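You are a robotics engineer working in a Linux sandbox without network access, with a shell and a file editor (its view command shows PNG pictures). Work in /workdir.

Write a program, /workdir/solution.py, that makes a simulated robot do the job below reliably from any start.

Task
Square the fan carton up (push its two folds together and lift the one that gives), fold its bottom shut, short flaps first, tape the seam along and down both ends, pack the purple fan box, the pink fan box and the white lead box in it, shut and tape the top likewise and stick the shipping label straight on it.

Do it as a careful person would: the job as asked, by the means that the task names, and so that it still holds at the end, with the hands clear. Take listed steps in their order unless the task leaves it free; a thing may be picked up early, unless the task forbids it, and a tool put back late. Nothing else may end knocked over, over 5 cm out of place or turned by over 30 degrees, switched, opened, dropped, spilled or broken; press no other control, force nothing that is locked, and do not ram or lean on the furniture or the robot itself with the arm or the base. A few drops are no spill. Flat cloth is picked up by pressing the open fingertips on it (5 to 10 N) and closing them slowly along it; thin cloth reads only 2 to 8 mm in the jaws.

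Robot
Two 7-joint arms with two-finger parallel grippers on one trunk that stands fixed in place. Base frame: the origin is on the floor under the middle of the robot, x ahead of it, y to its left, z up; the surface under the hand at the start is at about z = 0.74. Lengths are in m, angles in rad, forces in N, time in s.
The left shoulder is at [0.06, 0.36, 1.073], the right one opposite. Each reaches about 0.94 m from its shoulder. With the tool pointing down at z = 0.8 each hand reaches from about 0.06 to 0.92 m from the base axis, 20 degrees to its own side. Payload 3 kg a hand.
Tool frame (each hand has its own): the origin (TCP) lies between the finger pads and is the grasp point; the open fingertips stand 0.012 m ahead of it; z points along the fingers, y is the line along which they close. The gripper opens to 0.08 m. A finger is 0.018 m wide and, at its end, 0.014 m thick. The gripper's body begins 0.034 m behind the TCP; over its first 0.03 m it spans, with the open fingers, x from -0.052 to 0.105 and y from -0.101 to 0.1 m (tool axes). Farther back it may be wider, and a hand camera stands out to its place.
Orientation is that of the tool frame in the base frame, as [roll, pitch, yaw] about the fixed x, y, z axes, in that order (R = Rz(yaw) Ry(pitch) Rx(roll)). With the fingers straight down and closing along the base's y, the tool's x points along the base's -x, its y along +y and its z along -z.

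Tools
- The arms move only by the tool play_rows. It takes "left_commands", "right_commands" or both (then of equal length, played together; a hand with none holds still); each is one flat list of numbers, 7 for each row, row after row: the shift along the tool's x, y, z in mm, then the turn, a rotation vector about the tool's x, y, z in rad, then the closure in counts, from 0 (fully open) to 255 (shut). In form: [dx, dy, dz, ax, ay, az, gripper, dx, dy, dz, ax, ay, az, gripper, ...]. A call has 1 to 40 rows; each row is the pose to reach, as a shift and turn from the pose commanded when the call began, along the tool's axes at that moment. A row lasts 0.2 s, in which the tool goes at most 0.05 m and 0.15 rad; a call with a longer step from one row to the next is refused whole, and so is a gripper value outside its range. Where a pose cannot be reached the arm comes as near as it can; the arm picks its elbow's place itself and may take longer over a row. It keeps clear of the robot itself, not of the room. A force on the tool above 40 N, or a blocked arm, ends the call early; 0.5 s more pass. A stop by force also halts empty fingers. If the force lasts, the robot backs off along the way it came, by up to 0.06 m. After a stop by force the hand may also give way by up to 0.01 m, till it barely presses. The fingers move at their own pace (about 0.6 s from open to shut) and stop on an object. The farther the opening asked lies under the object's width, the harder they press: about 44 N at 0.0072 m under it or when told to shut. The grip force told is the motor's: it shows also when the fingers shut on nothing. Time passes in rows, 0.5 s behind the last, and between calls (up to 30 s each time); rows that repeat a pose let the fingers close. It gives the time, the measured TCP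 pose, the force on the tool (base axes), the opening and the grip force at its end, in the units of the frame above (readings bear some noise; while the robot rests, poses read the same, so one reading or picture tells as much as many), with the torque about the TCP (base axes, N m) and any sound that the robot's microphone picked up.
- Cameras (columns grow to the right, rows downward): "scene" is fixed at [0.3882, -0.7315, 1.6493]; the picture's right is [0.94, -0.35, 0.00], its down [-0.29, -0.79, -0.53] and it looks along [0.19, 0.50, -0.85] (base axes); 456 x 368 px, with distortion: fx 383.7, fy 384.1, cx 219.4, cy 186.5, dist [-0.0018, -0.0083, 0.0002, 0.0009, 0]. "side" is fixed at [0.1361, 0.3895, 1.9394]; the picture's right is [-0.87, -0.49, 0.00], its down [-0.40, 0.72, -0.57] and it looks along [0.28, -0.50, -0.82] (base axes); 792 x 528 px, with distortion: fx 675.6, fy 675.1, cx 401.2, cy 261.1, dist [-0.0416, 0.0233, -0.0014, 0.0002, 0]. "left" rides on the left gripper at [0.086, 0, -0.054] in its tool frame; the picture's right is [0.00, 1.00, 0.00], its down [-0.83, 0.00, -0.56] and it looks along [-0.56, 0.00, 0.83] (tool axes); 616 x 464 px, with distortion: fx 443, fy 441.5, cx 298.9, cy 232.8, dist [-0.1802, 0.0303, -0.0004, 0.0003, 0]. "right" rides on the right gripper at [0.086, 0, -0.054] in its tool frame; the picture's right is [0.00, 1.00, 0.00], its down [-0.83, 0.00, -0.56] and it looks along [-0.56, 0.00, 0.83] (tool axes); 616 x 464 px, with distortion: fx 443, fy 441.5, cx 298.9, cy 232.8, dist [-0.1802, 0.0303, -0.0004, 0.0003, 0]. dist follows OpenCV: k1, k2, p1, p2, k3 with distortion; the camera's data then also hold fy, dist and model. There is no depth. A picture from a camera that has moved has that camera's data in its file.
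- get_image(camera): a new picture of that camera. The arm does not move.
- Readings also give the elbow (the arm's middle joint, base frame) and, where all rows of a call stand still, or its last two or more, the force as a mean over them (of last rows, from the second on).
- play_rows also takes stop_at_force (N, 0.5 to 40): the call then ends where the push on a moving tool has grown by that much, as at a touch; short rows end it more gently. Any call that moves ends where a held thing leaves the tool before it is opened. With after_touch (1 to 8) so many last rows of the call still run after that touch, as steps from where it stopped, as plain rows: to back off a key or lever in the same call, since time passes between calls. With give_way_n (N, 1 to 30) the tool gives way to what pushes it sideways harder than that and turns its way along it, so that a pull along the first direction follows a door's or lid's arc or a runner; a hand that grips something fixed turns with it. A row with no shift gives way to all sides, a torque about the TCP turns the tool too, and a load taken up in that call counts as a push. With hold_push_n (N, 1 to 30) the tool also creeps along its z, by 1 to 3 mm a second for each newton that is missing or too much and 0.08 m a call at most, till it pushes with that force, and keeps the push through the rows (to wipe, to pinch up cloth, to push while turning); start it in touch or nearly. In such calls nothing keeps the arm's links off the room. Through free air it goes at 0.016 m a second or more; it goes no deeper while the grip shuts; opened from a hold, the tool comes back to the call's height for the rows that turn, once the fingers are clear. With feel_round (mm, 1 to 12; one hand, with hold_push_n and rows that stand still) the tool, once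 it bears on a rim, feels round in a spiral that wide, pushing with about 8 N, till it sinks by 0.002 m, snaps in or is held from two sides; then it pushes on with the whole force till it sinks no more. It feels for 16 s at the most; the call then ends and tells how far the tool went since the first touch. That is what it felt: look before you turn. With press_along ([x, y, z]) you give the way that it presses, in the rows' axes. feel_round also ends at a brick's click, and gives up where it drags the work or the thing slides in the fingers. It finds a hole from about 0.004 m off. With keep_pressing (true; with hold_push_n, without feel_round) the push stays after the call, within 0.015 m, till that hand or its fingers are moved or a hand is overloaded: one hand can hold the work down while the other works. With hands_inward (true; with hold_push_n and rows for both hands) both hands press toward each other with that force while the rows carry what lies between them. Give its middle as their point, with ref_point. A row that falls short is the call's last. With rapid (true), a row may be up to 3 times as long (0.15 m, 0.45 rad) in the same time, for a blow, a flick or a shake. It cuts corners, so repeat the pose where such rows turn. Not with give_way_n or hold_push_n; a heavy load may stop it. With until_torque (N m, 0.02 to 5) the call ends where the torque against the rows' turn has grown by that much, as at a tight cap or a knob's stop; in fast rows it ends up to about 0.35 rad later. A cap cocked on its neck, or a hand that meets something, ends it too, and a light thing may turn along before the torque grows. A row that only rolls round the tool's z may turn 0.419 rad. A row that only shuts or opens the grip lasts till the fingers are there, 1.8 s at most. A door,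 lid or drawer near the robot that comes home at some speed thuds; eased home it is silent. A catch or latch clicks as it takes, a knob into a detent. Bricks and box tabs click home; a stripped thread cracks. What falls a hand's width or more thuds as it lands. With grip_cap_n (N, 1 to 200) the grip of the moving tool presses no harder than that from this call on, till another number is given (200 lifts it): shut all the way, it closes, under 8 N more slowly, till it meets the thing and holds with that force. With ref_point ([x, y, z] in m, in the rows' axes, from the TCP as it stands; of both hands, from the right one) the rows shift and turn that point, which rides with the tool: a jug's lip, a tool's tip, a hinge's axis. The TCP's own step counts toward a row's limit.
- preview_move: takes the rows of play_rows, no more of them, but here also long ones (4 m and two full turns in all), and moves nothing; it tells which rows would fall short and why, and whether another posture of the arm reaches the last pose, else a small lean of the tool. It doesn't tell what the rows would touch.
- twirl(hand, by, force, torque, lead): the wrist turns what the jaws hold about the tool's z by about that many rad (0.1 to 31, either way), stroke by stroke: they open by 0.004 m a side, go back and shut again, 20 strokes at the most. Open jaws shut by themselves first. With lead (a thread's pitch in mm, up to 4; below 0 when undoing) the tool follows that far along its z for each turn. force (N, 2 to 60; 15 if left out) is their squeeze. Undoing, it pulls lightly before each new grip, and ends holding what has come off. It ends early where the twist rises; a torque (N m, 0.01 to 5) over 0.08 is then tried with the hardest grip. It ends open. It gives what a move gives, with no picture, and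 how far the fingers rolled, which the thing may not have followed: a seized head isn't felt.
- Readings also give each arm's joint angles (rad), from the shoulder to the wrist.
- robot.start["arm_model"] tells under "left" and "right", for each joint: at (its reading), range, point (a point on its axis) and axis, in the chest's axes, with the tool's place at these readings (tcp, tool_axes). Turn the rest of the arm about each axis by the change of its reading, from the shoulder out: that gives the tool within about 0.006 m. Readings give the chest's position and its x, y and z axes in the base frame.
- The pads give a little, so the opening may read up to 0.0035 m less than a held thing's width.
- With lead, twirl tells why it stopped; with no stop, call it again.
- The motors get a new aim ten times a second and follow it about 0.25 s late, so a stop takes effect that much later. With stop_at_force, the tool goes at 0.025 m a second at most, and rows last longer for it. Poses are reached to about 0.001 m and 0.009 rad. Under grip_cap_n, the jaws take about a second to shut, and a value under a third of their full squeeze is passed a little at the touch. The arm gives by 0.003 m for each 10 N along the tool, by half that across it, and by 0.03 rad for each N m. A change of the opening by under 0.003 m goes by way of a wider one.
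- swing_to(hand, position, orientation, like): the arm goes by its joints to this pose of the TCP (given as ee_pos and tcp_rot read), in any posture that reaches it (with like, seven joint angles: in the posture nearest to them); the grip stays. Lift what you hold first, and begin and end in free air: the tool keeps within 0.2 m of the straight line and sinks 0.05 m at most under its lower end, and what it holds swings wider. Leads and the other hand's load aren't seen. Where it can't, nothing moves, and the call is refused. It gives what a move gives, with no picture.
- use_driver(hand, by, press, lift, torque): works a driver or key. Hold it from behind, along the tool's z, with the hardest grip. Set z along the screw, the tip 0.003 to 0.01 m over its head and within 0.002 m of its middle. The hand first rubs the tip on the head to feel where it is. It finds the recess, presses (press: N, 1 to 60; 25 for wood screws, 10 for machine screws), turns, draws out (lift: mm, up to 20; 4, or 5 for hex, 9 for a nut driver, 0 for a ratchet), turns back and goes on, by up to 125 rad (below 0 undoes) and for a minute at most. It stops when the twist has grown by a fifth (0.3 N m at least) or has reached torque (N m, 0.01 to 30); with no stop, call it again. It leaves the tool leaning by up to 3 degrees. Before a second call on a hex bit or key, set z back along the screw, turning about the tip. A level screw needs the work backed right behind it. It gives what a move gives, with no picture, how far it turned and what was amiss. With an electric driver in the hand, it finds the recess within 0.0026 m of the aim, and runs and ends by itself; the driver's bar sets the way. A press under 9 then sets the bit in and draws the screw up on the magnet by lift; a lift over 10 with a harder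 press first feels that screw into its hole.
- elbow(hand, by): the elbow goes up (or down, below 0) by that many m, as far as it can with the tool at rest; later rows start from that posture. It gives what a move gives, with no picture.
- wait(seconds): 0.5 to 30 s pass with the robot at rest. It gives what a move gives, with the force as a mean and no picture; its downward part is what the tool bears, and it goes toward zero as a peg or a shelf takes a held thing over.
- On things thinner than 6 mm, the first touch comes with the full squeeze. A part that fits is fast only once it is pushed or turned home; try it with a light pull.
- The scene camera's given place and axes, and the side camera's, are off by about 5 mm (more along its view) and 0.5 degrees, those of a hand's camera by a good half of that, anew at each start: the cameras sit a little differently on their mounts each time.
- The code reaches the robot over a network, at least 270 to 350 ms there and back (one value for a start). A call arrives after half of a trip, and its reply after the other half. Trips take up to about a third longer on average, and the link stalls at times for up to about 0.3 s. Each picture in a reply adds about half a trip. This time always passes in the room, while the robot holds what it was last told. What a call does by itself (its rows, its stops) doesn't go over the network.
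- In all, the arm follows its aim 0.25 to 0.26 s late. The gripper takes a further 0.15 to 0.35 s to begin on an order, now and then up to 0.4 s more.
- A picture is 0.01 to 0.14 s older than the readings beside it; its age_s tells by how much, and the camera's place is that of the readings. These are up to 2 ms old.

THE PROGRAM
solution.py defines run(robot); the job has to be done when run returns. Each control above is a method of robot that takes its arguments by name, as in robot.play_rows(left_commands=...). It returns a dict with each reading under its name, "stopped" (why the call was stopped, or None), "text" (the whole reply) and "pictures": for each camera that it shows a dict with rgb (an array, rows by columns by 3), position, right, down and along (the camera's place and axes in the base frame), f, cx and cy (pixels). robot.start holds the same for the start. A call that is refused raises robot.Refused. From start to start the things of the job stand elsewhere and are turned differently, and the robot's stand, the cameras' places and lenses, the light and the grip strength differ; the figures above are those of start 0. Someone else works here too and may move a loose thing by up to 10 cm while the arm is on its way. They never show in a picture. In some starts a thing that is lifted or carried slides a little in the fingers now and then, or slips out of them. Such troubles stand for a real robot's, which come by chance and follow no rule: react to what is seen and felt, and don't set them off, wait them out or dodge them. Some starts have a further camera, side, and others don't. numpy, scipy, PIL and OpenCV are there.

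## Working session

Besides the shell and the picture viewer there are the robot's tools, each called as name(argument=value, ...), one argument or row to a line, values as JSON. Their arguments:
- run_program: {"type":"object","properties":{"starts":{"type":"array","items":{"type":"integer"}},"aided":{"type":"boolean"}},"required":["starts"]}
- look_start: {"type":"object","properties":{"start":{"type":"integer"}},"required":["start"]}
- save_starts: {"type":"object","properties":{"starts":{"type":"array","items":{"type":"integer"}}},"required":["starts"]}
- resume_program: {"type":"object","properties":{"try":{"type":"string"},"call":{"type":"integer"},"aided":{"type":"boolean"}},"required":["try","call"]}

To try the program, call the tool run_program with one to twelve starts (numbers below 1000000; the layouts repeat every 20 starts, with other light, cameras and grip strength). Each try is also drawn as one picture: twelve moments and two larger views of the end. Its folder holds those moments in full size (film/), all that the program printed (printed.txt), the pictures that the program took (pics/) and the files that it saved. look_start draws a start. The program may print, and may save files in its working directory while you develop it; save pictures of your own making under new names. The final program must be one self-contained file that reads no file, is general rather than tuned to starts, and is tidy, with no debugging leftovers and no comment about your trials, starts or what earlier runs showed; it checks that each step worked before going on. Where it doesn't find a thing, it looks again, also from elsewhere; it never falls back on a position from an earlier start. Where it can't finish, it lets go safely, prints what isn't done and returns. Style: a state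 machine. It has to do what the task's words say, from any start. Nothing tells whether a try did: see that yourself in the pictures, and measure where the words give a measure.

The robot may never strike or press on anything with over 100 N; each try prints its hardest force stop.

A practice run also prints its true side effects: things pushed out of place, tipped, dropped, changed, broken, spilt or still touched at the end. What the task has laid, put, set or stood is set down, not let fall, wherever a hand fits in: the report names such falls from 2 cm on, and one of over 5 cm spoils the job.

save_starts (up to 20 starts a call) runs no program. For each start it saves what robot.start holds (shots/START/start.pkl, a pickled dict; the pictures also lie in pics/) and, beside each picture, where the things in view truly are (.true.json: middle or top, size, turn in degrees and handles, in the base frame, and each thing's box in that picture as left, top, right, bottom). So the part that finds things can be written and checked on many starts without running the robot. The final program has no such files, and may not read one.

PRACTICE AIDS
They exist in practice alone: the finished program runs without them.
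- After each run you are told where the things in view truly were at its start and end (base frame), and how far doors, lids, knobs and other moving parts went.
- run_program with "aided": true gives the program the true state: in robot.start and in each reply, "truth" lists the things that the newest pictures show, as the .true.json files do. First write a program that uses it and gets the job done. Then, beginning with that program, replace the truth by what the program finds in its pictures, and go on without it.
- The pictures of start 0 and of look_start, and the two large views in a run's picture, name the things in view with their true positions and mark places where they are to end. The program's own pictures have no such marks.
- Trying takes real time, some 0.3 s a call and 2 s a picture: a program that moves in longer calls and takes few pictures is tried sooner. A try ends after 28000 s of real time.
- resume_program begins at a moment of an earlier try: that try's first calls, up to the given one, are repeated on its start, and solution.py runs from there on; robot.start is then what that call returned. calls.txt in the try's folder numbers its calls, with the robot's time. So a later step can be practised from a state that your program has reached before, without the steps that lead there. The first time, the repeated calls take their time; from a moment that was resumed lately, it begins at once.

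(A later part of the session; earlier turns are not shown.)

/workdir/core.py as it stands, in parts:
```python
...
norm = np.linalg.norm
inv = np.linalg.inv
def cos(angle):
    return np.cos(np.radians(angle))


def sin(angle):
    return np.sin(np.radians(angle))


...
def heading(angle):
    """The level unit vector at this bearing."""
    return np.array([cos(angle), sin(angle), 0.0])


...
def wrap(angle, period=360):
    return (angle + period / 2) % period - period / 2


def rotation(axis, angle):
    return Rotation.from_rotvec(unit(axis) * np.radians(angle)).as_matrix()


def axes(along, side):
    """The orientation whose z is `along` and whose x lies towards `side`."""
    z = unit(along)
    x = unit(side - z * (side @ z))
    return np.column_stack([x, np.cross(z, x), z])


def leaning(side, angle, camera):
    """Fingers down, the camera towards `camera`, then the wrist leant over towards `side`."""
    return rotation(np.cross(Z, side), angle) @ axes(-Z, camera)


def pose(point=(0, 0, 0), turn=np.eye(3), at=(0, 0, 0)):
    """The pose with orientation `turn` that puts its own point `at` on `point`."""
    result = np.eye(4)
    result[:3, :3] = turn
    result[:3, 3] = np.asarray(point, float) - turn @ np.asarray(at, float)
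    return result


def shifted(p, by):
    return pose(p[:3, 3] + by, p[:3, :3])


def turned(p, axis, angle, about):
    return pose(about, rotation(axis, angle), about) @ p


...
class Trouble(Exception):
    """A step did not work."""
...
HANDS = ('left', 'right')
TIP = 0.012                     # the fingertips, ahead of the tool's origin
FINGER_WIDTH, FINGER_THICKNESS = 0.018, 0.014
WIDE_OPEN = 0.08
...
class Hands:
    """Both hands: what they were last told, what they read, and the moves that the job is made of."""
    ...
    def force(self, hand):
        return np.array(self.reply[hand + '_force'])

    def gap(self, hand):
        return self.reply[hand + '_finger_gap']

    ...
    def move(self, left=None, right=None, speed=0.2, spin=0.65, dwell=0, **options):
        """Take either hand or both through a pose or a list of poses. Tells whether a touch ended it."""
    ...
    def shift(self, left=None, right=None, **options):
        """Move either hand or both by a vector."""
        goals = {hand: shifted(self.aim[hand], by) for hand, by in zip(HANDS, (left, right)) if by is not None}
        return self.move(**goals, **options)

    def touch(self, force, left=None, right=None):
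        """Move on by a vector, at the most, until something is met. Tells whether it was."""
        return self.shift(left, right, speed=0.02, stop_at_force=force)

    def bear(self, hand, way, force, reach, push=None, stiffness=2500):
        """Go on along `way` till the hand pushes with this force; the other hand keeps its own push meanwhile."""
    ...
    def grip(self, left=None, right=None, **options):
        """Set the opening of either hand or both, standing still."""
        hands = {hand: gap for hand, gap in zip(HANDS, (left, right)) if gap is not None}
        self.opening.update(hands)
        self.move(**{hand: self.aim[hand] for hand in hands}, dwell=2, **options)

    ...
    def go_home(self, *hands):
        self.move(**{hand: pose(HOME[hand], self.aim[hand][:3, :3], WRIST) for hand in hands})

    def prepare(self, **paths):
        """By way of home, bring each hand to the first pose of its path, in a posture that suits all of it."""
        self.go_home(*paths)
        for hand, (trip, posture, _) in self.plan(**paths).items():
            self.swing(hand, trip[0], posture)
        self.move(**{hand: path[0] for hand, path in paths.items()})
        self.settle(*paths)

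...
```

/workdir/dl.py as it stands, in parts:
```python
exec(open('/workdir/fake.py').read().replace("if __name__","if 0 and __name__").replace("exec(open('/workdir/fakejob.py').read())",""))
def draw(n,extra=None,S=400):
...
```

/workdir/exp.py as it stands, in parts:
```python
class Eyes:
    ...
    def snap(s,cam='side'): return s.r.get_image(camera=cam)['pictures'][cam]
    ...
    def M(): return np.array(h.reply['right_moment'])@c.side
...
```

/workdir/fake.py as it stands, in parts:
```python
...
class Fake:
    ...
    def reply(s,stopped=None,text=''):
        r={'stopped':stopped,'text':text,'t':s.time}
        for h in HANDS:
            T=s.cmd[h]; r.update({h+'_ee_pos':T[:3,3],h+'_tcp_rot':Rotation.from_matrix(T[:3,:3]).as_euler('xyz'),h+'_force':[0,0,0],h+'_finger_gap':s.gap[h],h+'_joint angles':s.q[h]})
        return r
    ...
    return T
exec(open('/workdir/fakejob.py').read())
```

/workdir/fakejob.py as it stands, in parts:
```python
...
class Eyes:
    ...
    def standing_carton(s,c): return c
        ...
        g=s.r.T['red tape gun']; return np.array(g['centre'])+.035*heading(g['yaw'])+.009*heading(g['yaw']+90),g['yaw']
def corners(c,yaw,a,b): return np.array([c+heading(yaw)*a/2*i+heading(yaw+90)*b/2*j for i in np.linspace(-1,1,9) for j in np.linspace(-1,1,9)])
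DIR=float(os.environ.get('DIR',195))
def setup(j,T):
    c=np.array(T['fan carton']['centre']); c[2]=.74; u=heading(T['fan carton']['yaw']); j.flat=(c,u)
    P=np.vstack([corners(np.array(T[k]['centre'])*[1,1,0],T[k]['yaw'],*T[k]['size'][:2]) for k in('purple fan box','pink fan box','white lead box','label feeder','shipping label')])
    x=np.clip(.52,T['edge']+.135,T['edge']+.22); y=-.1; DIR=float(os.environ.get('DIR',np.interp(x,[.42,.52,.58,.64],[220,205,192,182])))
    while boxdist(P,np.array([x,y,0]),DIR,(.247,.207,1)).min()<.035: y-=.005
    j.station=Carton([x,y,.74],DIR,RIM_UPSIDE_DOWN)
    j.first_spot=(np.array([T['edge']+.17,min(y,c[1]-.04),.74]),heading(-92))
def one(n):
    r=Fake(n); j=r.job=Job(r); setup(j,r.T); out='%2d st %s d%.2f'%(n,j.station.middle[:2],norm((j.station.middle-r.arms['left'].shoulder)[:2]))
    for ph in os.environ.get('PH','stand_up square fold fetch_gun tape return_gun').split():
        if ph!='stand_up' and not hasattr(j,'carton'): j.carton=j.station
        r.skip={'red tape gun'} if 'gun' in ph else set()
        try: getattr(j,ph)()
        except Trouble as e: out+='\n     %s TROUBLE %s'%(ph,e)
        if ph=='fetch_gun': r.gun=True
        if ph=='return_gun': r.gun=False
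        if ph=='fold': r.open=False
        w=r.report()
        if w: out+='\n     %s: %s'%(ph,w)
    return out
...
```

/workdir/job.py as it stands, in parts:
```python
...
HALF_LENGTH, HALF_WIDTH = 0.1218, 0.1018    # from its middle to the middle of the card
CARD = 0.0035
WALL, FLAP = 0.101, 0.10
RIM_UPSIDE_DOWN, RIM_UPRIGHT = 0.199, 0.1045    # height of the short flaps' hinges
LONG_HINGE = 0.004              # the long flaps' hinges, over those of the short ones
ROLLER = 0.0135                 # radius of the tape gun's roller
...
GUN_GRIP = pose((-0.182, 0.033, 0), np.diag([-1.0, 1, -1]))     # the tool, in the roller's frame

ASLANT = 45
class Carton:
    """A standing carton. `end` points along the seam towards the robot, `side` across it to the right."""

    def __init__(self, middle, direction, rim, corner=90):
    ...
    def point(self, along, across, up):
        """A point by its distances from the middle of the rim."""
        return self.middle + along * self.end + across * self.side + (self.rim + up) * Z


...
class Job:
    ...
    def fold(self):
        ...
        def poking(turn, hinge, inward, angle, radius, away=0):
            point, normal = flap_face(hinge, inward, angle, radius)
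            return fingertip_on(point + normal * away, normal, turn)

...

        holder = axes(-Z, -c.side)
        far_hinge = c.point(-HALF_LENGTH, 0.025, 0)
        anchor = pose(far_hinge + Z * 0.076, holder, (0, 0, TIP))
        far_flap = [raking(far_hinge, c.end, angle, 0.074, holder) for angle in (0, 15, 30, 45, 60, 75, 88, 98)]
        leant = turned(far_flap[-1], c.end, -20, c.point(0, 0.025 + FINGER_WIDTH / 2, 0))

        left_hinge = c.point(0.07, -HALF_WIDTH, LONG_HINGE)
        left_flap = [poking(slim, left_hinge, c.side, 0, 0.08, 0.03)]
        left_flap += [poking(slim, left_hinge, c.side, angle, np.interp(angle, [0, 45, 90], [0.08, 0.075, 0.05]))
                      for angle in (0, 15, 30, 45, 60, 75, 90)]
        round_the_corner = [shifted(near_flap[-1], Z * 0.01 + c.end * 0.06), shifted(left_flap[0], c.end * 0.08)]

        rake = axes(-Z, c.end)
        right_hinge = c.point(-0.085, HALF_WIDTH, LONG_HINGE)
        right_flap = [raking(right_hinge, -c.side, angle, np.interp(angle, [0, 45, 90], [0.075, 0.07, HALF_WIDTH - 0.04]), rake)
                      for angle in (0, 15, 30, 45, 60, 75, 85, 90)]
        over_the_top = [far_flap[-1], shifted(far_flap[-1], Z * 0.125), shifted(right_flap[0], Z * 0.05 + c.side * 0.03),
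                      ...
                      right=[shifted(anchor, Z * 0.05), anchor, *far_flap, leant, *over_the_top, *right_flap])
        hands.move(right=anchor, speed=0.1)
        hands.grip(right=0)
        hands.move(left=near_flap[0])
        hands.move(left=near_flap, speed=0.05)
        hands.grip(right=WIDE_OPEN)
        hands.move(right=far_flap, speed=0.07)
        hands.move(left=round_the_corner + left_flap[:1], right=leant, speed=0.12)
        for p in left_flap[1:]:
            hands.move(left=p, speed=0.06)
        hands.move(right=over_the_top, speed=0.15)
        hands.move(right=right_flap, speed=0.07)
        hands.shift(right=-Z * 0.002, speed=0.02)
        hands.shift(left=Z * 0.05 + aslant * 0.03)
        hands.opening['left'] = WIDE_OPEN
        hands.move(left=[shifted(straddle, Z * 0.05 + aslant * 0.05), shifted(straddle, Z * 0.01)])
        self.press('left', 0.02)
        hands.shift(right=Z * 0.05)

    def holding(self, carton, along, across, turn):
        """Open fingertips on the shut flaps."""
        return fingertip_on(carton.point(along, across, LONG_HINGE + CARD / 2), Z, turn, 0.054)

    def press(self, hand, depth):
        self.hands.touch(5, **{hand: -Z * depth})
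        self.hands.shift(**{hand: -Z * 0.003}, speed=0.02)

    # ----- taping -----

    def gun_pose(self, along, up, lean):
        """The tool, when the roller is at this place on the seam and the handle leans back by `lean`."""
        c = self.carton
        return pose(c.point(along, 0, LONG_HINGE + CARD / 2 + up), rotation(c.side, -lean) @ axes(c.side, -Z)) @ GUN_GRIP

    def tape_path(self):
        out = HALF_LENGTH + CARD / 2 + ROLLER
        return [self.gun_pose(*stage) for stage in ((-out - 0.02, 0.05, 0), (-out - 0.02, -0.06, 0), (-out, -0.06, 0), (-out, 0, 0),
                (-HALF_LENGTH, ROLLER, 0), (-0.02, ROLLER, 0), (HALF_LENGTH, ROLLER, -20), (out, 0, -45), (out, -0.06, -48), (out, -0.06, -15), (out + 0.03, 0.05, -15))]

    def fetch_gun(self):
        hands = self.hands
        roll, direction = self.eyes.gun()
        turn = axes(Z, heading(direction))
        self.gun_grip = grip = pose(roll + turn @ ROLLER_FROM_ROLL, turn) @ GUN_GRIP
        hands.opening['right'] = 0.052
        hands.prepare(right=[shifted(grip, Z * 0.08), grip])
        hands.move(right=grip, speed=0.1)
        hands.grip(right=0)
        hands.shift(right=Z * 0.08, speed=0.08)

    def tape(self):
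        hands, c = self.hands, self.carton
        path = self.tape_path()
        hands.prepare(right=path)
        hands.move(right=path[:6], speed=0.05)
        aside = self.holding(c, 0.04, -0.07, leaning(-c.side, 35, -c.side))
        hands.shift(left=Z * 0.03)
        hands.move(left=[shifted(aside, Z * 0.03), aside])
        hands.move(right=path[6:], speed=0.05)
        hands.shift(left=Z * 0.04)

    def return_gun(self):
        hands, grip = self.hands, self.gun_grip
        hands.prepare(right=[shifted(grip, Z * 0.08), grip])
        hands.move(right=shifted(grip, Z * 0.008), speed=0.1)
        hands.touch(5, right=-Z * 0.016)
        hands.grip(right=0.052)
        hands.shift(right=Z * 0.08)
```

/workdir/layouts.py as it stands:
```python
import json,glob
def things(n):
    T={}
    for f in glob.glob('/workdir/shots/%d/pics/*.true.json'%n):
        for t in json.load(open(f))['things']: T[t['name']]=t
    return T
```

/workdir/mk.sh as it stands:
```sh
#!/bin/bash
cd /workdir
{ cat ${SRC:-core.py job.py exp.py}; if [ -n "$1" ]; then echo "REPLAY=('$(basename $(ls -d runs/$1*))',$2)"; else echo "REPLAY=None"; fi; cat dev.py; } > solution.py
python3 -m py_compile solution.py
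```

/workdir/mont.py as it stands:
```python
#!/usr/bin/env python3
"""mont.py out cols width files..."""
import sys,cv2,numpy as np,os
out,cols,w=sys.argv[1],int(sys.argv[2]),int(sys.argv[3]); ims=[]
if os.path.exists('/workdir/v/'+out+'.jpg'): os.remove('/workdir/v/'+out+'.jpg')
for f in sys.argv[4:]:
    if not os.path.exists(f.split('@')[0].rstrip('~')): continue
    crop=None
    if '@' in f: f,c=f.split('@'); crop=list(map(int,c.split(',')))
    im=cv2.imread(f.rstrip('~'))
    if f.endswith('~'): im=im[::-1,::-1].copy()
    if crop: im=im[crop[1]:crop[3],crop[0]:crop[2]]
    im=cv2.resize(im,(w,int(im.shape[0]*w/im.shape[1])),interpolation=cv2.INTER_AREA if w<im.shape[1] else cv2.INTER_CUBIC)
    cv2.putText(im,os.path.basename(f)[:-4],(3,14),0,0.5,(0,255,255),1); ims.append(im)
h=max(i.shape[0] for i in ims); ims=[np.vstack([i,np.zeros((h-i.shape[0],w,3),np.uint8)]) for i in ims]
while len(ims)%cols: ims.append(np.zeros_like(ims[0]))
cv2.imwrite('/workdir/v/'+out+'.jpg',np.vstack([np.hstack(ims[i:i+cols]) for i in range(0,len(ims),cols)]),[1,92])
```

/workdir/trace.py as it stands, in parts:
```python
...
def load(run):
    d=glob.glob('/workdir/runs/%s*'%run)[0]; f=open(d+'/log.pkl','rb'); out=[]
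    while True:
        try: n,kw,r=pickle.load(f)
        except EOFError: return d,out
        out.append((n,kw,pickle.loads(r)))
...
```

```bash
cd /workdir && python3 trace.py 031 89 200 m | cut -c1-190; ./mont.py out 3 500 $(for f in runs/031_start6/pics/*scene.png; do echo $f@170,90,370,260; done) $(for f in runs/031_start6/pics/*side.png; do echo $f@130,0,560,370; done)
```

```text
89 h.move(right=G(edge,r,-30),speed=.| L F-2,1,11 g80 M0.08,-0.06,0.00 R F-0,0,4 g22 M0.10,-0.38,0.04 | bbf=90 btf=5 fbf=90 lbf=90 lw=89 rbf=90 c487,-43,891/-156/90 
91 h.move(right=[G(edge+.008,.006,-35| L F-1,-0,11 g80 M0.02,-0.05,-0.02 R F-10,-5,15 g22 M-0.09,0.09,-0.21 | bbf=90 btf=5 fbf=90 lbf=90 lw=89 rbf=90 c486,-42,891/-156/90 !!heard: rip
92 o=out-.003-h.bear('right',-c.end,4| L F-1,-0,10 g80 M0.02,-0.01,-0.01 R F-18,-8,23 g22 M-0.27,0.55,-0.18 
93 o=out-.003-h.bear('right',-c.end,4| L F-0,-0,10 g80 M-0.02,-0.09,-0.05 R F-18,-7,25 g22 M-0.24,0.59,-0.17 
94 o=out-.003-h.bear('right',-c.end,4| L F0,-1,10 g80 M0.00,-0.07,-0.04 R F-19,-7,26 g22 M-0.11,0.66,-0.14 | bbf=90 btf=5 fbf=90 lbf=90 lw=89 rbf=90 c487,-42,891/-156/90 
95 o=out-.003-h.bear('right',-c.end,4| L F0,-2,10 g80 M-0.02,-0.06,-0.02 R F-20,-7,27 g22 M-0.09,0.71,-0.13 
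96 o=out-.003-h.bear('right',-c.end,4| L F1,-2,9 g80 M0.04,-0.09,-0.05 R F-20,-6,27 g23 M-0.01,0.66,-0.11 
97 o=out-.003-h.bear('right',-c.end,4| L F-0,-1,10 g80 M0.02,-0.07,-0.01 R F-20,-7,28 g23 M-0.03,0.66,-0.14 
98 o=out-.003-h.bear('right',-c.end,4| L F0,-2,10 g80 M0.03,-0.07,0.01 R F-19,-7,29 g23 M0.01,0.69,-0.15 
99 o=out-.003-h.bear('right',-c.end,4| L F-1,-1,10 g80 M0.03,-0.04,0.01 R F-20,-8,29 g23 M-0.08,0.71,-0.14 
100 o=out-.003-h.bear('right',-c.end,4| L F0,-1,10 g80 M0.01,-0.10,0.00 R F-18,-6,26 g23 M-0.01,0.72,-0.10 
101 o=out-.003-h.bear('right',-c.end,4| L F-0,-2,10 g80 M0.01,-0.02,0.00 R F-17,-7,28 g23 M-0.09,0.74,-0.15 
```

View /workdir/v/out.jpg

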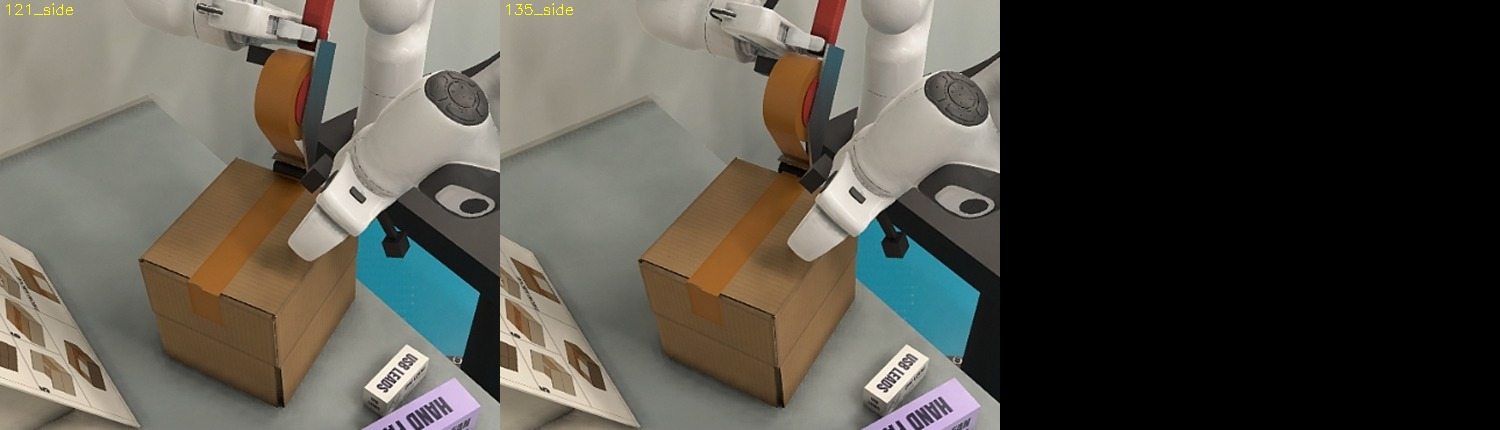

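```bash
cd /workdir && cat > roller.py <<'E'
import sys
from trace import load
exec(open('core.py').read()+open('job.py').read())
d,L=load(sys.argv[1]); c=Carton([.528,-.136,.74],204.5,RIM_UPSIDE_DOWN); B=np.array([c.end,c.side,Z])
for i in range(int(sys.argv[2]),min(len(L),int(sys.argv[3])+1)):
    n,kw,r=L[i]
    if n!='play_rows' or 'right_commands' not in kw: continue
    T=pose(r['right_ee_pos'],Rotation.from_euler('xyz',r['right_tcp_rot']).as_matrix()); G=T@inv(GUN_GRIP)
    p=B@(G[:3,3]-c.point(0,0,LONG_HINGE+CARD/2))*1000; F=B@(np.array(r['right_force'])+4*Z); M=B@r['right_moment']
    print(i,'roller',p.round(1),'lean %.1f'%np.degrees(np.arcsin(G[:3,0]@c.end)),'F',F.round(0),'M',M.round(2),[l for l in r['text'].split('\n') if 'heard' in l])
E
python3 roller.py 029 83 92; echo; python3 roller.py 030 70 94; echo; python3 roller.py 031 91 94
```

```text
83 roller [125.5   2.2  14.2] lean -19.2 F [1. 0. 1.] M [ 0.02 -0.15  0.02] ['heard: snap, rip']
85 roller [145.2   2.  -10.6] lean -47.3 F [-1. -0. -1.] M [ 0.01 -0.25  0.02] []
86 roller [138.9   1.6 -10.8] lean -47.2 F [ 0.  1. -0.] M [-0.   -0.36  0.  ] ['heard: rip']
87 roller [139.4   2.2 -72.8] lean -47.3 F [ 0. -1.  0.] M [-0.   -0.24  0.  ] []
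90 roller [139.5   1.5 -73.2] lean -37.4 F [1. 1. 1.] M [ 0.03 -0.32 -0.02] []
91 roller [138.9   1.7 -72.9] lean -29.7 F [2. 0. 2.] M [ 0.01 -0.32  0.  ] []
92 roller [138.1   1.8 -73.2] lean -21.5 F [3. 1. 2.] M [-0.01 -0.22  0.02] []

70 roller [-138.8   -1.5  -59.7] lean 0.3 F [ 0. -0. -0.] M [ 0.02 -0.08  0.  ] []
71 roller [-134.8   -1.2  -60.2] lean -0.1 F [-1.  0.  2.] M [ 0.01  0.17 -0.02] []
72 roller [-134.1   -0.6  -59.6] lean -1.0 F [-4. -1. -0.] M [-0.04  0.56 -0.06] []
73 roller [-134.    -0.5  -60. ] lean -1.1 F [-5.  0. -1.] M [ 0.01  0.68 -0.04] []
74 roller [-133.2    0.7  -29.6] lean -1.0 F [-4.  0. -0.] M [ 0.07  0.65 -0.04] ['heard: rip']
75 roller [-131.1    0.4    1.7] lean -0.4 F [-2.  0.  1.] M [-0.    0.33 -0.02] ['heard: rip']
76 roller [-125.4    0.    11.6] lean 0.4 F [-0.  0. -1.] M [ 0.04 -0.08  0.  ] []
77 roller [-117.6    0.8   14. ] lean 0.3 F [-0.  1.  0.] M [ 0.04 -0.12  0.01] []
78 roller [-117.3    0.4   11.7] lean 0.4 F [-0. -1.  1.] M [ 0.01 -0.07  0.  ] []
79 roller [-117.5    0.3   11.5] lean 0.4 F [-2.  0.  9.] M [ 0.03 -0.21 -0.02] ['heard: rip']
81 roller [-78.6   0.   11.5] lean 0.4 F [-1. -0. 10.] M [ 0.03 -0.19  0.02] ['heard: rip']
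82 roller [-17.6   0.9  11.5] lean 0.4 F [-1. -0.  8.] M [ 0.02 -0.16  0.02] ['heard: rip, rip']
87 roller [49.2  0.8 11.5] lean -10.4 F [-1. -0. 12.] M [ 0.04  0.09 -0.02] ['heard: rip, rip']
88 roller [103.2   1.7  11.4] lean -20.2 F [-1.  1.  8.] M [0.08 0.13 0.02] ['heard: rip, rip, rip']
89 roller [122.2   1.8  11.3] lean -30.5 F [ 0. -0.  8.] M [0.07 0.39 0.04] []
91 roller [132.3   2.3   7.7] lean -37.9 F [0. 1. 0.] M [ 0.   -0.25  0.02] []
92 roller [134.1   1.9   5.5] lean -46.4 F [ 0.  0. -0.] M [-0.   -0.22  0.03] []
93 roller [136.1   2.    1.4] lean -54.7 F [-0.  0. -0.] M [-0.04 -0.27 -0.05] []
94 roller [134.4  -2.  -13.2] lean -57.8 F [ 3. -1.  6.] M [-0.05  0.34 -0.03] ['heard: rip']

91 roller [138.2   1.6  -5.7] lean -40.0 F [11.  1. 19.] M [ 0.04 -0.12 -0.21] ['heard: rip']
92 roller [136.5   0.2  -5. ] lean -39.2 F [19. -0. 27.] M [ 0.02 -0.61 -0.18] []
93 roller [134.9  -0.4  -4.5] lean -39.2 F [19. -1. 29.] M [-0.03 -0.64 -0.17] []
94 roller [132.6  -1.9  -3.9] lean -39.2 F [20. -1. 30.] M [-0.17 -0.65 -0.14] []
```

```bash
cd /workdir && python3 - <<'E'
s=open('/workdir/exp.py').read()
s=s[:s.index("    L=-40")]+'''    L=-43
    h.move(right=[G(edge+.012,.008,-36),G(out+.005,-.003,L),G(out+.005,-.015,L)],speed=.03,spin=.3,dwell=2)
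    m1=M()
    def push(): return h.force('right')@c.end
    o=out+.005
    for k in range(6):
        o-=.002; h.move(right=G(o,-.015,L),speed=.03,dwell=2)
        if (m1-M())/.155>3.8 or push()>6: break
    for z in(-.022,-.03,-.045,-.06):
        h.move(right=G(o,z,L),speed=.03,dwell=2)
        if norm(h.force('right'))>15: j.eyes.snap('scene'); raise Trouble('jam')
    j.eyes.snap('scene')
    for k in range(1,6): h.move(right=G(out+k*.008,-.06,L),speed=.03)
    j.eyes.snap('scene')
    h.move(right=G(out+.03,.0,-20),speed=.03)
    j.eyes.snap('scene');j.eyes.snap('side')
    h.shift(left=Z*.05,right=Z*.1)
    h.go_home('right')
    j.eyes.snap('scene')
'''
open('/workdir/exp.py','w').write(s)
E
./mk.sh 030 90
```

```text
(no output)
```

resume_program(
  try="030_start6",
  call=90,
  aided=true,
)

```text
start 6: the program ran to its end; ended at 237 s after 23 calls; force stops 0; side effects: pk gun is still touched; picture: runs/032_start6/film.png
truly, at the start (base frame, m): fan carton middle [0.466, -0.114, 0.742], turned -80.0 degrees; purple fan box middle [0.504, 0.168, 0.778], turned -97.0 degrees; fan carton inside top [0.422, -0.122, 0.843], turned -80.0 degrees; pink fan box middle [0.569, 0.271, 0.778], turned 77.0 degrees; white lead box middle [0.448, 0.082, 0.76], turned -79.0 degrees; shipping label middle [0.679, 0.138, 0.815], turned -103.0 degrees; fan carton back top flap middle [0.601, -0.292, 0.753], turned to 0.0 degrees (shut 90.0, open 0.0); label feeder middle [0.704, 0.132, 0.777], turned -103.0 degrees; leaflet middle [0.853, -0.303, 0.873], turned -93.0 degrees; fan carton back wall middle [0.502, -0.31, 0.753], turned to 178.0 degrees (shut 90.0, open 0.0); fan carton front top flap middle [0.566, -0.096, 0.742], turned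 to 0.0 degrees (shut 90.0, open 0.0); fan carton left top flap middle [0.558, -0.077, 0.749], turned to 0.0 degrees (shut 90.0, open 0.0); new impeller middle [0.523, 0.465, 0.752], turned -90.0 degrees; fan carton left wall middle [0.462, -0.094, 0.749], turned to 2.0 degrees (shut 90.0, open 0.0); red scrap tray middle [0.648, 0.425, 0.755], turned -90.0 degrees; fan carton back bottom flap middle [0.402, -0.328, 0.753], turned to 0.0 degrees (shut 90.0, open 0.0)
truly, at the end (base frame, m): fan carton middle [0.486, -0.04, 0.891], turned -156.0 degrees; purple fan box middle [0.504, 0.168, 0.778], turned -97.0 degrees; fan carton inside top [0.527, -0.133, 0.936], turned -156.0 degrees; pink fan box middle [0.569, 0.271, 0.778], turned 77.0 degrees; white lead box middle [0.448, 0.082, 0.76], turned -79.0 degrees; shipping label middle [0.679, 0.138, 0.815], turned -103.0 degrees; red tape gun middle [0.42, -0.259, 1.316], turned 26.0 degrees; fan carton front bottom flap middle [0.507, -0.086, 0.942], turned to 90.2 degrees (shut 90.0, open 0.0); fan carton right bottom flap middle [0.461, -0.164, 0.938], turned to 89.9 degrees (shut 90.0, open 0.0); fan carton back bottom flap middle [0.545, -0.181, 0.942], turned to 90.0 degrees (shut 90.0, open 0.0); fan carton left bottom flap middle [0.59, -0.104, 0.938], turned to 89.9 degrees (shut 90.0, open 0.0); fan carton right wall middle [0.414, -0.183, 0.891], turned to 88.8 degrees (shut 90.0, open 0.0); fan carton left wall middle [0.637, -0.084, 0.891], turned to 88.8 degrees (shut 90.0, open 0.0); fan carton back wall middle [0.565, -0.228, 0.891], turned to 91.2 degrees (shut 90.0, open 0.0); fan carton front top flap middle [0.486, -0.04, 0.79], turned to 0.3 degrees (shut 90.0, open 0.0); fan carton right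 top flap middle [0.414, -0.183, 0.794], turned to -0.0 degrees (shut 90.0, open 0.0)
truly, parts that move: fan carton back top flap turns from 90 (shut) to 0 (open) degrees: 0 at the start, 0 to 0 on the way, 0 at the end; fan carton back wall turns from 90 (shut) to 0 (open) degrees: 178 at the start, 91.2 to 178 on the way, 91.2 at the end; fan carton front top flap turns from 90 (shut) to 0 (open) degrees: 0 at the start, -1 to 0.3 on the way, 0.3 at the end; fan carton left top flap turns from 90 (shut) to 0 (open) degrees: 0 at the start, 0 to 0 on the way, 0 at the end; fan carton left wall turns from 90 (shut) to 0 (open) degrees: 2 at the start, 2 to 88.8 on the way, 88.8 at the end; fan carton back bottom flap turns from 90 (shut) to 0 (open) degrees: 0 at the start, 0 to 90.2 on the way, 90 at the end; fan carton front bottom flap turns from 90 (shut) to 0 (open) degrees: 90.2 at the start, 90.2 to 90.2 on the way, 90.2 at the end; fan carton right bottom flap turns from 90 (shut) to 0 (open) degrees: 90 at the start, 89.9 to 90 on the way, 89.9 at the end
```

```bash
cd /workdir && python3 roller.py 032 89 200; ./mont.py out 3 500 $(for f in runs/032_start6/pics/*scene.png; do echo $f@170,90,370,260; done) $(for f in runs/032_start6/pics/*side.png; do echo $f@130,0,560,370; done)
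```

```text
89 roller [122.2   1.8  11.3] lean -30.5 F [ 0. -0.  8.] M [0.07 0.39 0.04] []
91 roller [145.3   1.5 -14.2] lean -42.5 F [ 0.  0. -1.] M [-0.03 -0.25  0.  ] []
92 roller [143.4   1.6 -13.8] lean -42.5 F [-1. -0. -1.] M [-0.02 -0.26  0.  ] []
93 roller [141.    1.4 -13.7] lean -42.5 F [-0. -0.  0.] M [ 0.   -0.23  0.  ] []
94 roller [139.9   2.2 -13.9] lean -42.3 F [ 1. -0. -1.] M [-0.03 -0.64 -0.04] []
95 roller [139.    2.1 -14.4] lean -41.9 F [ 5. -1.  1.] M [ 0.05 -0.84 -0.1 ] ['heard: rip']
96 roller [137.9   2.1 -15. ] lean -41.7 F [ 5. -1.  2.] M [-0.01 -0.91 -0.12] []
97 roller [137.9   3.  -21.3] lean -41.9 F [5. 0. 2.] M [ 0.06 -0.83 -0.11] ['heard: rip']
98 roller [137.4   2.  -29.7] lean -41.9 F [5. 1. 1.] M [ 0.06 -0.83 -0.17] []
99 roller [137.5   2.4 -45.9] lean -41.9 F [ 4. -0.  0.] M [ 0.01 -0.87 -0.09] ['heard: rip']
100 roller [137.3   2.3 -60.4] lean -42.0 F [ 3. -0.  0.] M [-0.   -0.78 -0.07] []
102 roller [146.    1.7 -58.2] lean -43.0 F [0. 1. 0.] M [-0.01 -0.24 -0.01] []
103 roller [154.5   1.7 -57.1] lean -43.0 F [-1.  1. -0.] M [-0.   -0.27  0.  ] []
104 roller [162.3   1.9 -57.6] lean -43.0 F [ 1.  0. -1.] M [ 0.01 -0.24 -0.03] []
105 roller [170.2   1.6 -57.6] lean -43.0 F [ 1. -0.  1.] M [ 0.03 -0.25  0.01] []
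106 roller [177.9   2.  -57.9] lean -43.0 F [-0.  0. -0.] M [ 0.02 -0.25 -0.01] []
108 roller [168.4   1.7   2. ] lean -20.1 F [ 1. -1.  0.] M [ 0.02 -0.17 -0.02] []
111 roller [167.1   1.2 102. ] lean -19.8 F [-1. -0.  0.] M [-0.02 -0.18  0.01] ['heard: snap']
112 roller [148.5  65.8 223.3] lean -19.8 F [-1. -0.  0.] M [-0.   -0.17  0.04] []
```

View /workdir/v/out.jpg

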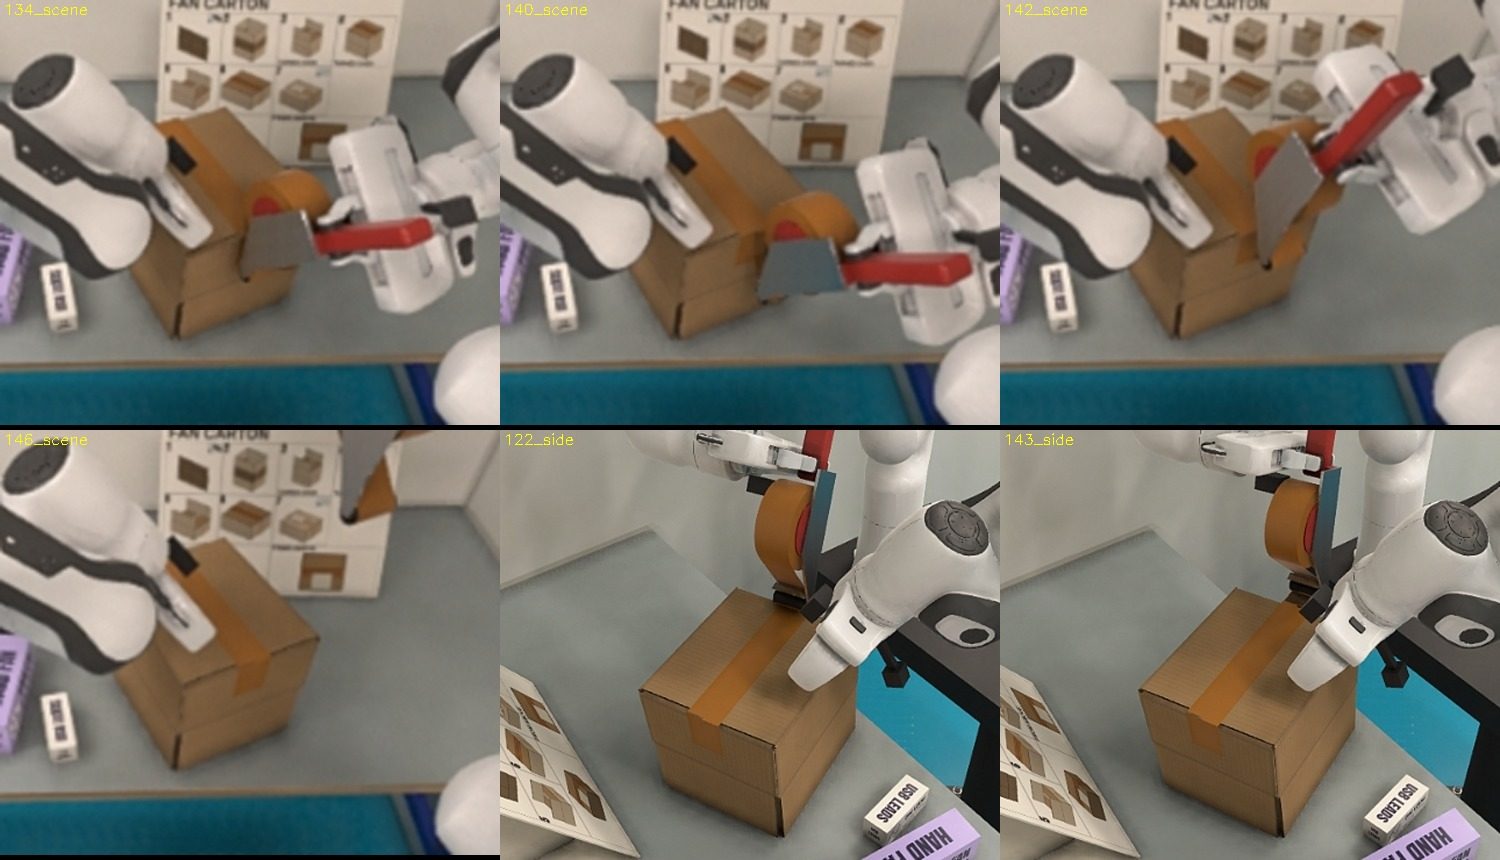

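```bash
cd /workdir
python3 - <<'E'
s=open('/workdir/job.py').read()
s=s.replace("RIM_UPSIDE_DOWN, RIM_UPRIGHT = 0.199, 0.1045","RIM_UPSIDE_DOWN, RIM_UPRIGHT = 0.198, 0.0998")
s=s.replace("WALL, FLAP = 0.101, 0.10","WALL, FLAP = 0.094, 0.10        # between the short flaps' hinges; from hinge to tip")
s=s.replace("left_flap = [poking(slim, left_hinge, c.side, 0, 0.08, 0.03)]","left_flap = [poking(slim, left_hinge, c.side, 0, 0.07, 0.03)]")
s=s.replace("np.interp(angle, [0, 45, 90], [0.08, 0.075, 0.05])","np.interp(angle, [0, 90], [0.07, 0.062])")
s=s.replace("""        for p in left_flap[1:]:
            hands.move(left=p, speed=0.06)
""","""        hands.move(left=left_flap, speed=0.06)
""")
s=s.replace("""        hands.move(left=[shifted(straddle, Z * 0.05 + aslant * 0.05), shifted(straddle, Z * 0.01)])
        self.press('left', 0.02)
""","""        hands.move(left=[shifted(straddle, Z * 0.05 + aslant * 0.05), shifted(straddle, Z * 0.01)])
        hands.move(left=shifted(straddle, -Z * 0.002), speed=0.04, dwell=2)
""")
s=s.replace("""        hands.shift(right=Z * 0.05)

    def holding""","""        hands.shift(right=Z * 0.05, dwell=2)
        hands.bear('left', -Z, 13, 0.012)

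    def holding""")
a=s.index("    def press(self"); b=s.index("    # ----- taping")
s=s[:a]+s[b:]
a=s.index("    def tape_path"); b=s.index("    def fetch_gun")
s=s[:a]+'''    def tape_path(self):
        out = OUTER_LENGTH + ROLLER
        stages = ((-out - 0.015, 0.04, 0), (-out - 0.015, -TAPE_DOWN, 0), (-out, 0, 0), (-OUTER_LENGTH, ROLLER, 0),
                  (-0.02, ROLLER, 0), (OUTER_LENGTH, ROLLER, -30), (out, -0.015, END_LEAN), (out, -TAPE_DOWN, END_LEAN),
                  (out + 0.01, -0.05, -20), (out + 0.03, 0.06, -10))
        return [self.gun_pose(*stage) for stage in stages]

    def roll_along(self, stages, inward, force, stiffness, push):
        """Roll the tape on through these stages with a steady push. Tells how far inward the surface lay."""
        hands, depth = self.hands, 0
        for stage in stages:
            hands.move(right=shifted(self.gun_pose(*stage), inward * depth), speed=0.04, spin=0.3, dwell=2)
            depth += hands.bear('right', inward, force, 0.025, push, stiffness)
        return depth

    def roll_on_wall(self, along, heights, lean):
        """Push the roller on an end wall, and roll it through these heights. The wrist's torque tells the push."""
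        hands, c = self.hands, self.carton
        inward = -np.sign(along) * c.end
        hands.move(right=self.gun_pose(along, heights[0], lean), speed=0.04, spin=0.3, dwell=2)
        lever = np.cross((hands.aim['right'] @ inv(GUN_GRIP))[:3, 3] - hands.aim['right'][:3, 3], -inward)
        idle = hands.torque('right')
        return self.roll_along([(along, up, lean) for up in heights], inward, 4.8, 900,
                               lambda: (hands.torque('right') - idle) @ lever / (lever @ lever))

'''+s[b:]
a=s.index("    def tape(self)"); b=s.index("    def return_gun")
s=s[:a]+'''    def tape(self):
        hands, c = self.hands, self.carton
        path = self.tape_path()
        hands.prepare(right=path)
        hands.move(right=path[1], speed=0.08, dwell=3)
        weight = hands.force('right')[2]
        out = OUTER_LENGTH + ROLLER
        depth = self.roll_on_wall(-out - 0.008, (-TAPE_DOWN, -0.04, -0.018), 0)
        ahead = depth - 0.008 - 0.007
        hands.move(right=[self.gun_pose(ahead - out + 0.007, 0, 0), self.gun_pose(ahead - out + 0.010, 0.012, 0)], speed=0.03)

        def roll_on_top(*stages):
            self.roll_along([(ahead + along, ROLLER - self.sunk, lean) for along, lean in stages], -Z, 8, 2500,
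                            lambda: hands.force('right')[2] - weight)

        self.sunk = 0
        roll_on_top((-OUTER_LENGTH + 0.005, 0), (-0.07, 0), (-0.02, 0))
        self.sunk = (self.gun_pose(0, ROLLER, 0) - hands.aim['right'])[2, 3]
        aside = self.holding(c, 0.04, -0.07, leaning(-c.side, 35, -c.side))
        hands.move(left=[shifted(hands.aim['left'], Z * 0.03), shifted(aside, Z * 0.03), aside], dwell=2)
        hands.bear('left', -Z, 14, 0.012)
        roll_on_top((0.05, -10), (OUTER_LENGTH - 0.008, -28))
        hands.move(right=[self.gun_pose(ahead + OUTER_LENGTH + 0.014, 0.011, -36),
                          self.gun_pose(ahead + out + 0.007, -0.003, END_LEAN)], speed=0.03, spin=0.3)
        self.roll_on_wall(ahead + out + 0.007, (-0.016, -0.038, -TAPE_DOWN), END_LEAN)
        for l in (-35,-28,-20): hands.move(right=self.gun_pose(ahead + out +.003, -0.05, l), speed=0.04, spin=0.3, dwell=2)
        hands.move(right=path[-2:], speed=0.1)
        hands.shift(left=Z * 0.04)

'''+s[b:]
s+='''
    # ----- turning over -----

    def turn_over(self):
        hands, c, goal = self.hands, self.carton, self.packing_place
        sides = {'left': -1, 'right': 1}
        grip_height = 0.026 - WALL

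        def clamp(middle, across, roll, pitch, gap):
            """Open fingertips on both long walls, rolled about the line between them, the wrists raised by `pitch`."""
            poses = {}
            for hand, sign in sides.items():
                flat = pose(middle + sign * across * (OUTER_WIDTH + gap), rotation(across, roll) @ axes(-sign * across, -Z), (0, 0, TIP))
                edge = flat[:3, 3] + flat[:3, 2] * TIP + Z * FINGER_WIDTH / 2
                poses[hand] = turned(flat, np.cross(sign * across, Z), pitch, edge)
            return poses

        start, end = c.point(0, 0, grip_height), goal.point(0, 0, -WALL - grip_height)
        squeeze = -0.003
        turn = wrap(goal.direction - c.direction)
        high = Z * 0.985

        def aloft(share):
            return (start + (end - start) * share) * [1, 1, 0] + high

        approach = [clamp(start + Z * 0.13, c.side, 0, 40, 0.02), clamp(start, c.side, 0, 40, 0.02)]
        clamped = [clamp(start, c.side, 0, 40, squeeze)]
        lifted = [clamp(start + (aloft(0) - start) * s, c.side, 0, 40 * (1 - s * s), squeeze) for s in np.linspace(0, 1, 7)[1:]]
        rolled = [clamp(aloft(s), heading(c.direction + 90 + turn * s), -180 * s, 0, squeeze) for s in np.linspace(0, 1, 13)[1:]]
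        lowered = [clamp(aloft(1) + (end + Z * 0.008 - aloft(1)) * s, goal.side, -180, 31 * min(1, 2 * s), squeeze)
                   for s in np.linspace(0, 1, 7)[1:]]
        released = [clamp(end, goal.side, -180, 31, 0.012), clamp(end + Z * 0.03, goal.side, -180, 31, 0.03),
                    clamp(end + Z * 0.16, goal.side, -180, 31, 0.05)]

        def both(*stages):
            return {hand: [poses[hand] for stage in stages for poses in stage] for hand in HANDS}

        hands.opening.update(left=WIDE_OPEN, right=WIDE_OPEN)
        hands.prepare(**both(approach, clamped, lifted, rolled, lowered, released))
        hands.move(**both(approach), speed=0.12)
        hands.move(**both(clamped), speed=0.025, dwell=2)
        hands.move(**both(lifted), speed=0.07, spin=0.4)
        hands.move(**both(rolled), speed=0.07, spin=0.5)
        hands.move(**both(lowered), speed=0.07, spin=0.4)
        hands.touch(3, left=-Z * 0.016, right=-Z * 0.016)
        hands.move(**both(released), speed=0.08)
        self.carton = goal

    # ----- packing -----

    def pack(self, name, towards):
        """Put a box in the carton, across it. A fan box is then pushed towards one end (+1 near, -1 far)."""
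        hands = self.hands
        length, width, height = BOXES[name]
        c = self.carton = self.eyes.standing_carton(self.carton)
        middle, direction = self.eyes.box(name)
        direction = 140 + wrap(direction - 140, 180)
        depth = 0.022 if towards else 0.014
        hold = (min(0.02, length / 5), 0, TIP)
        pick = pose(middle + Z * (height - depth), axes(-Z, heading(direction)), hold)
        square = axes(-Z, -c.side)
        floor = CARD / 2 - WALL
        over = pose(c.point(0, 0, FLAP + 0.025 + height - depth), square, hold)
        lifted = shifted(pick, Z * (over[2, 3] - pick[2, 3]))
        rest = max(height - depth, BOXES['pink'][2] - 0.043)
        put = pose(c.point(0.009 * towards, 0, floor + rest), square, hold)
        push = self.push_path(towards) if towards else []
        hands.opening['left'] = width + 0.012
        hands.prepare(left=[lifted, pick, lifted, over, put, *push, over])
        hands.move(left=shifted(pick, Z * 0.03))
        hands.move(left=pick, speed=0.05)
        hands.grip(left=0)
        hands.move(left=[lifted, over], speed=0.15)
        hands.move(left=shifted(put, Z * 0.012 - c.end * 0.009 * towards), speed=0.06)
        hands.move(left=shifted(put, Z * 0.008), speed=0.04, dwell=1)
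        hands.touch(3, left=-Z * (0.012 if towards else 0.008))
        hands.grip(left=width + 0.012)
        hands.move(left=shifted(put, Z * (depth + 0.008) - c.end * 0.009 * towards), speed=0.06)
        if towards:
            hands.grip(left=0)
            hands.move(left=push[:-3], speed=0.06)
            hands.move(left=push[-3], speed=0.03)
            hands.move(left=push[-2], speed=0.04)
            hands.opening['left'] = 0.04
            hands.move(left=push[-2], dwell=1)
            hands.grip(left=0.074)
            hands.opening['left'] = 0.03
            hands.move(left=push[-1], speed=0.04, dwell=1)
        hands.move(left=over, speed=0.12)

    def push_path(self, towards):
        """Shut fingers push a fan box aside, the hand turned to fit; then it turns square, to push on by opening."""
        c = self.carton
        top = CARD / 2 - WALL + BOXES['pink'][2]

        def inside(along, across, up, yaw):
            camera = -c.side * cos(yaw) + c.end * towards * sin(yaw)
            return pose(c.point(along * towards, across, top + up), axes(-Z, camera), (0, 0, TIP))

        return [inside(0, 0.016, 0.010, 15), inside(-0.005, 0.004, 0.010, 35), inside(-0.015, 0, 0.010, 52),
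                inside(-0.038, 0, 0.010, 52), inside(-0.038, 0, -0.016, 52), inside(0.010, 0, -0.016, 52),
                inside(0.006, 0.018, -0.016, 0), inside(0, 0.018, -0.016, 0)]
'''
s=s.replace("CARD = 0.0035\n","CARD = 0.0035\nOUTER_LENGTH, OUTER_WIDTH = HALF_LENGTH + CARD / 2, HALF_WIDTH + CARD / 2\n")
s=s.replace("\n\nASLANT = 45\n","""TAPE_DOWN = 0.06                # how far the tape goes down each end
END_LEAN = -43                  # the gun leans ahead by this much to keep its blade off the last wall
BOXES = {'purple': (0.178, 0.054, 0.076), 'pink': (0.178, 0.054, 0.076), 'white': (0.10, 0.04, 0.04)}
ASLANT = 45


""")
open('/workdir/job.py','w').write(s)
s=open('/workdir/core.py').read()
s=s.replace('''    def gap(self, hand):''','''    def torque(self, hand):
        return np.array(self.reply[hand + '_moment'])

    def gap(self, hand):''')
open('/workdir/core.py','w').write(s)
s=open('/workdir/fakejob.py').read()
s=s.replace("def corners","""    def box(s,name):
        t=s.r.T[name+(' lead box' if name=='white' else ' fan box')]; return np.array([*t['centre'][:2],.74]),t['yaw']+90
Hands.bear=lambda s,*a,**k:0.0
def corners""")
s=s.replace("    j.first_spot=","    j.packing_place=Carton([x,y-.02,.74],DIR,RIM_UPRIGHT)\n    j.first_spot=")
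s=s.replace("'stand_up square fold fetch_gun tape return_gun'","'stand_up square fold fetch_gun tape return_gun turn_over purple pink white'")
s=s.replace("        try: getattr(j,ph)()","""        if ph in BOXES:
            j.carton=j.packing_place; r.open=True; r.obs.pop(ph+(' lead box' if ph=='white' else ' fan box'))
        try: j.pack(ph,dict(purple=-1,pink=1,white=0)[ph]) if ph in BOXES else getattr(j,ph)()""")
open('/workdir/fakejob.py','w').write(s)
s=open('/workdir/fake.py').read()
s=s.replace("h+'_force':[0,0,0],","h+'_force':[0,0,0],h+'_moment':[0,0,0],")
open('/workdir/fake.py','w').write(s)
E
V=1 OMP_NUM_THREADS=1 python3 -W ignore fake.py 6
```

```text
      swing left [ 0.81 -0.57 -0.56  2.37 -0.54  1.45 -0.93]
      swing right [-0.25 -0.39  0.    2.31 -0.21  1.15 -1.92]
      swing left [ 0.15 -0.48  0.    2.42  0.    1.2   0.86]
      swing right [-0.23 -0.4   0.    2.3  -0.    1.24 -0.95]
      swing left [ 0.86 -0.19 -0.84  2.08 -1.81 -0.24 -0.01]
      swing right [-0.56 -0.42  0.28  2.3   0.12  1.25  0.8 ]
      swing right [-0.23 -0.4   0.    2.3  -0.    1.24 -0.23]
      swing right [-1.07 -0.39  0.56  2.14  1.43  2.56  1.16]
      swing right [-0.23 -0.4   0.    2.3  -0.    1.24 -0.23]
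      swing left [ 0.28 -0.43  0.    2.4   0.97  0.78 -1.44]
      swing right [-0.28 -0.37  0.    2.16  0.66  1.92 -2.24]
      swing left [ 0.15 -0.48  0.    2.42  0.    1.2   0.03]
      swing left [ 0.15 -0.48  0.    2.42  0.    1.2  -0.08]
      swing left [ 0.15 -0.48  0.    2.42  0.    1.2   0.34]
 6 st [ 0.52 -0.1 ] d0.65
     stand_up: rC -0.000 red:hand
     white: lC 0.004 carton:9
```

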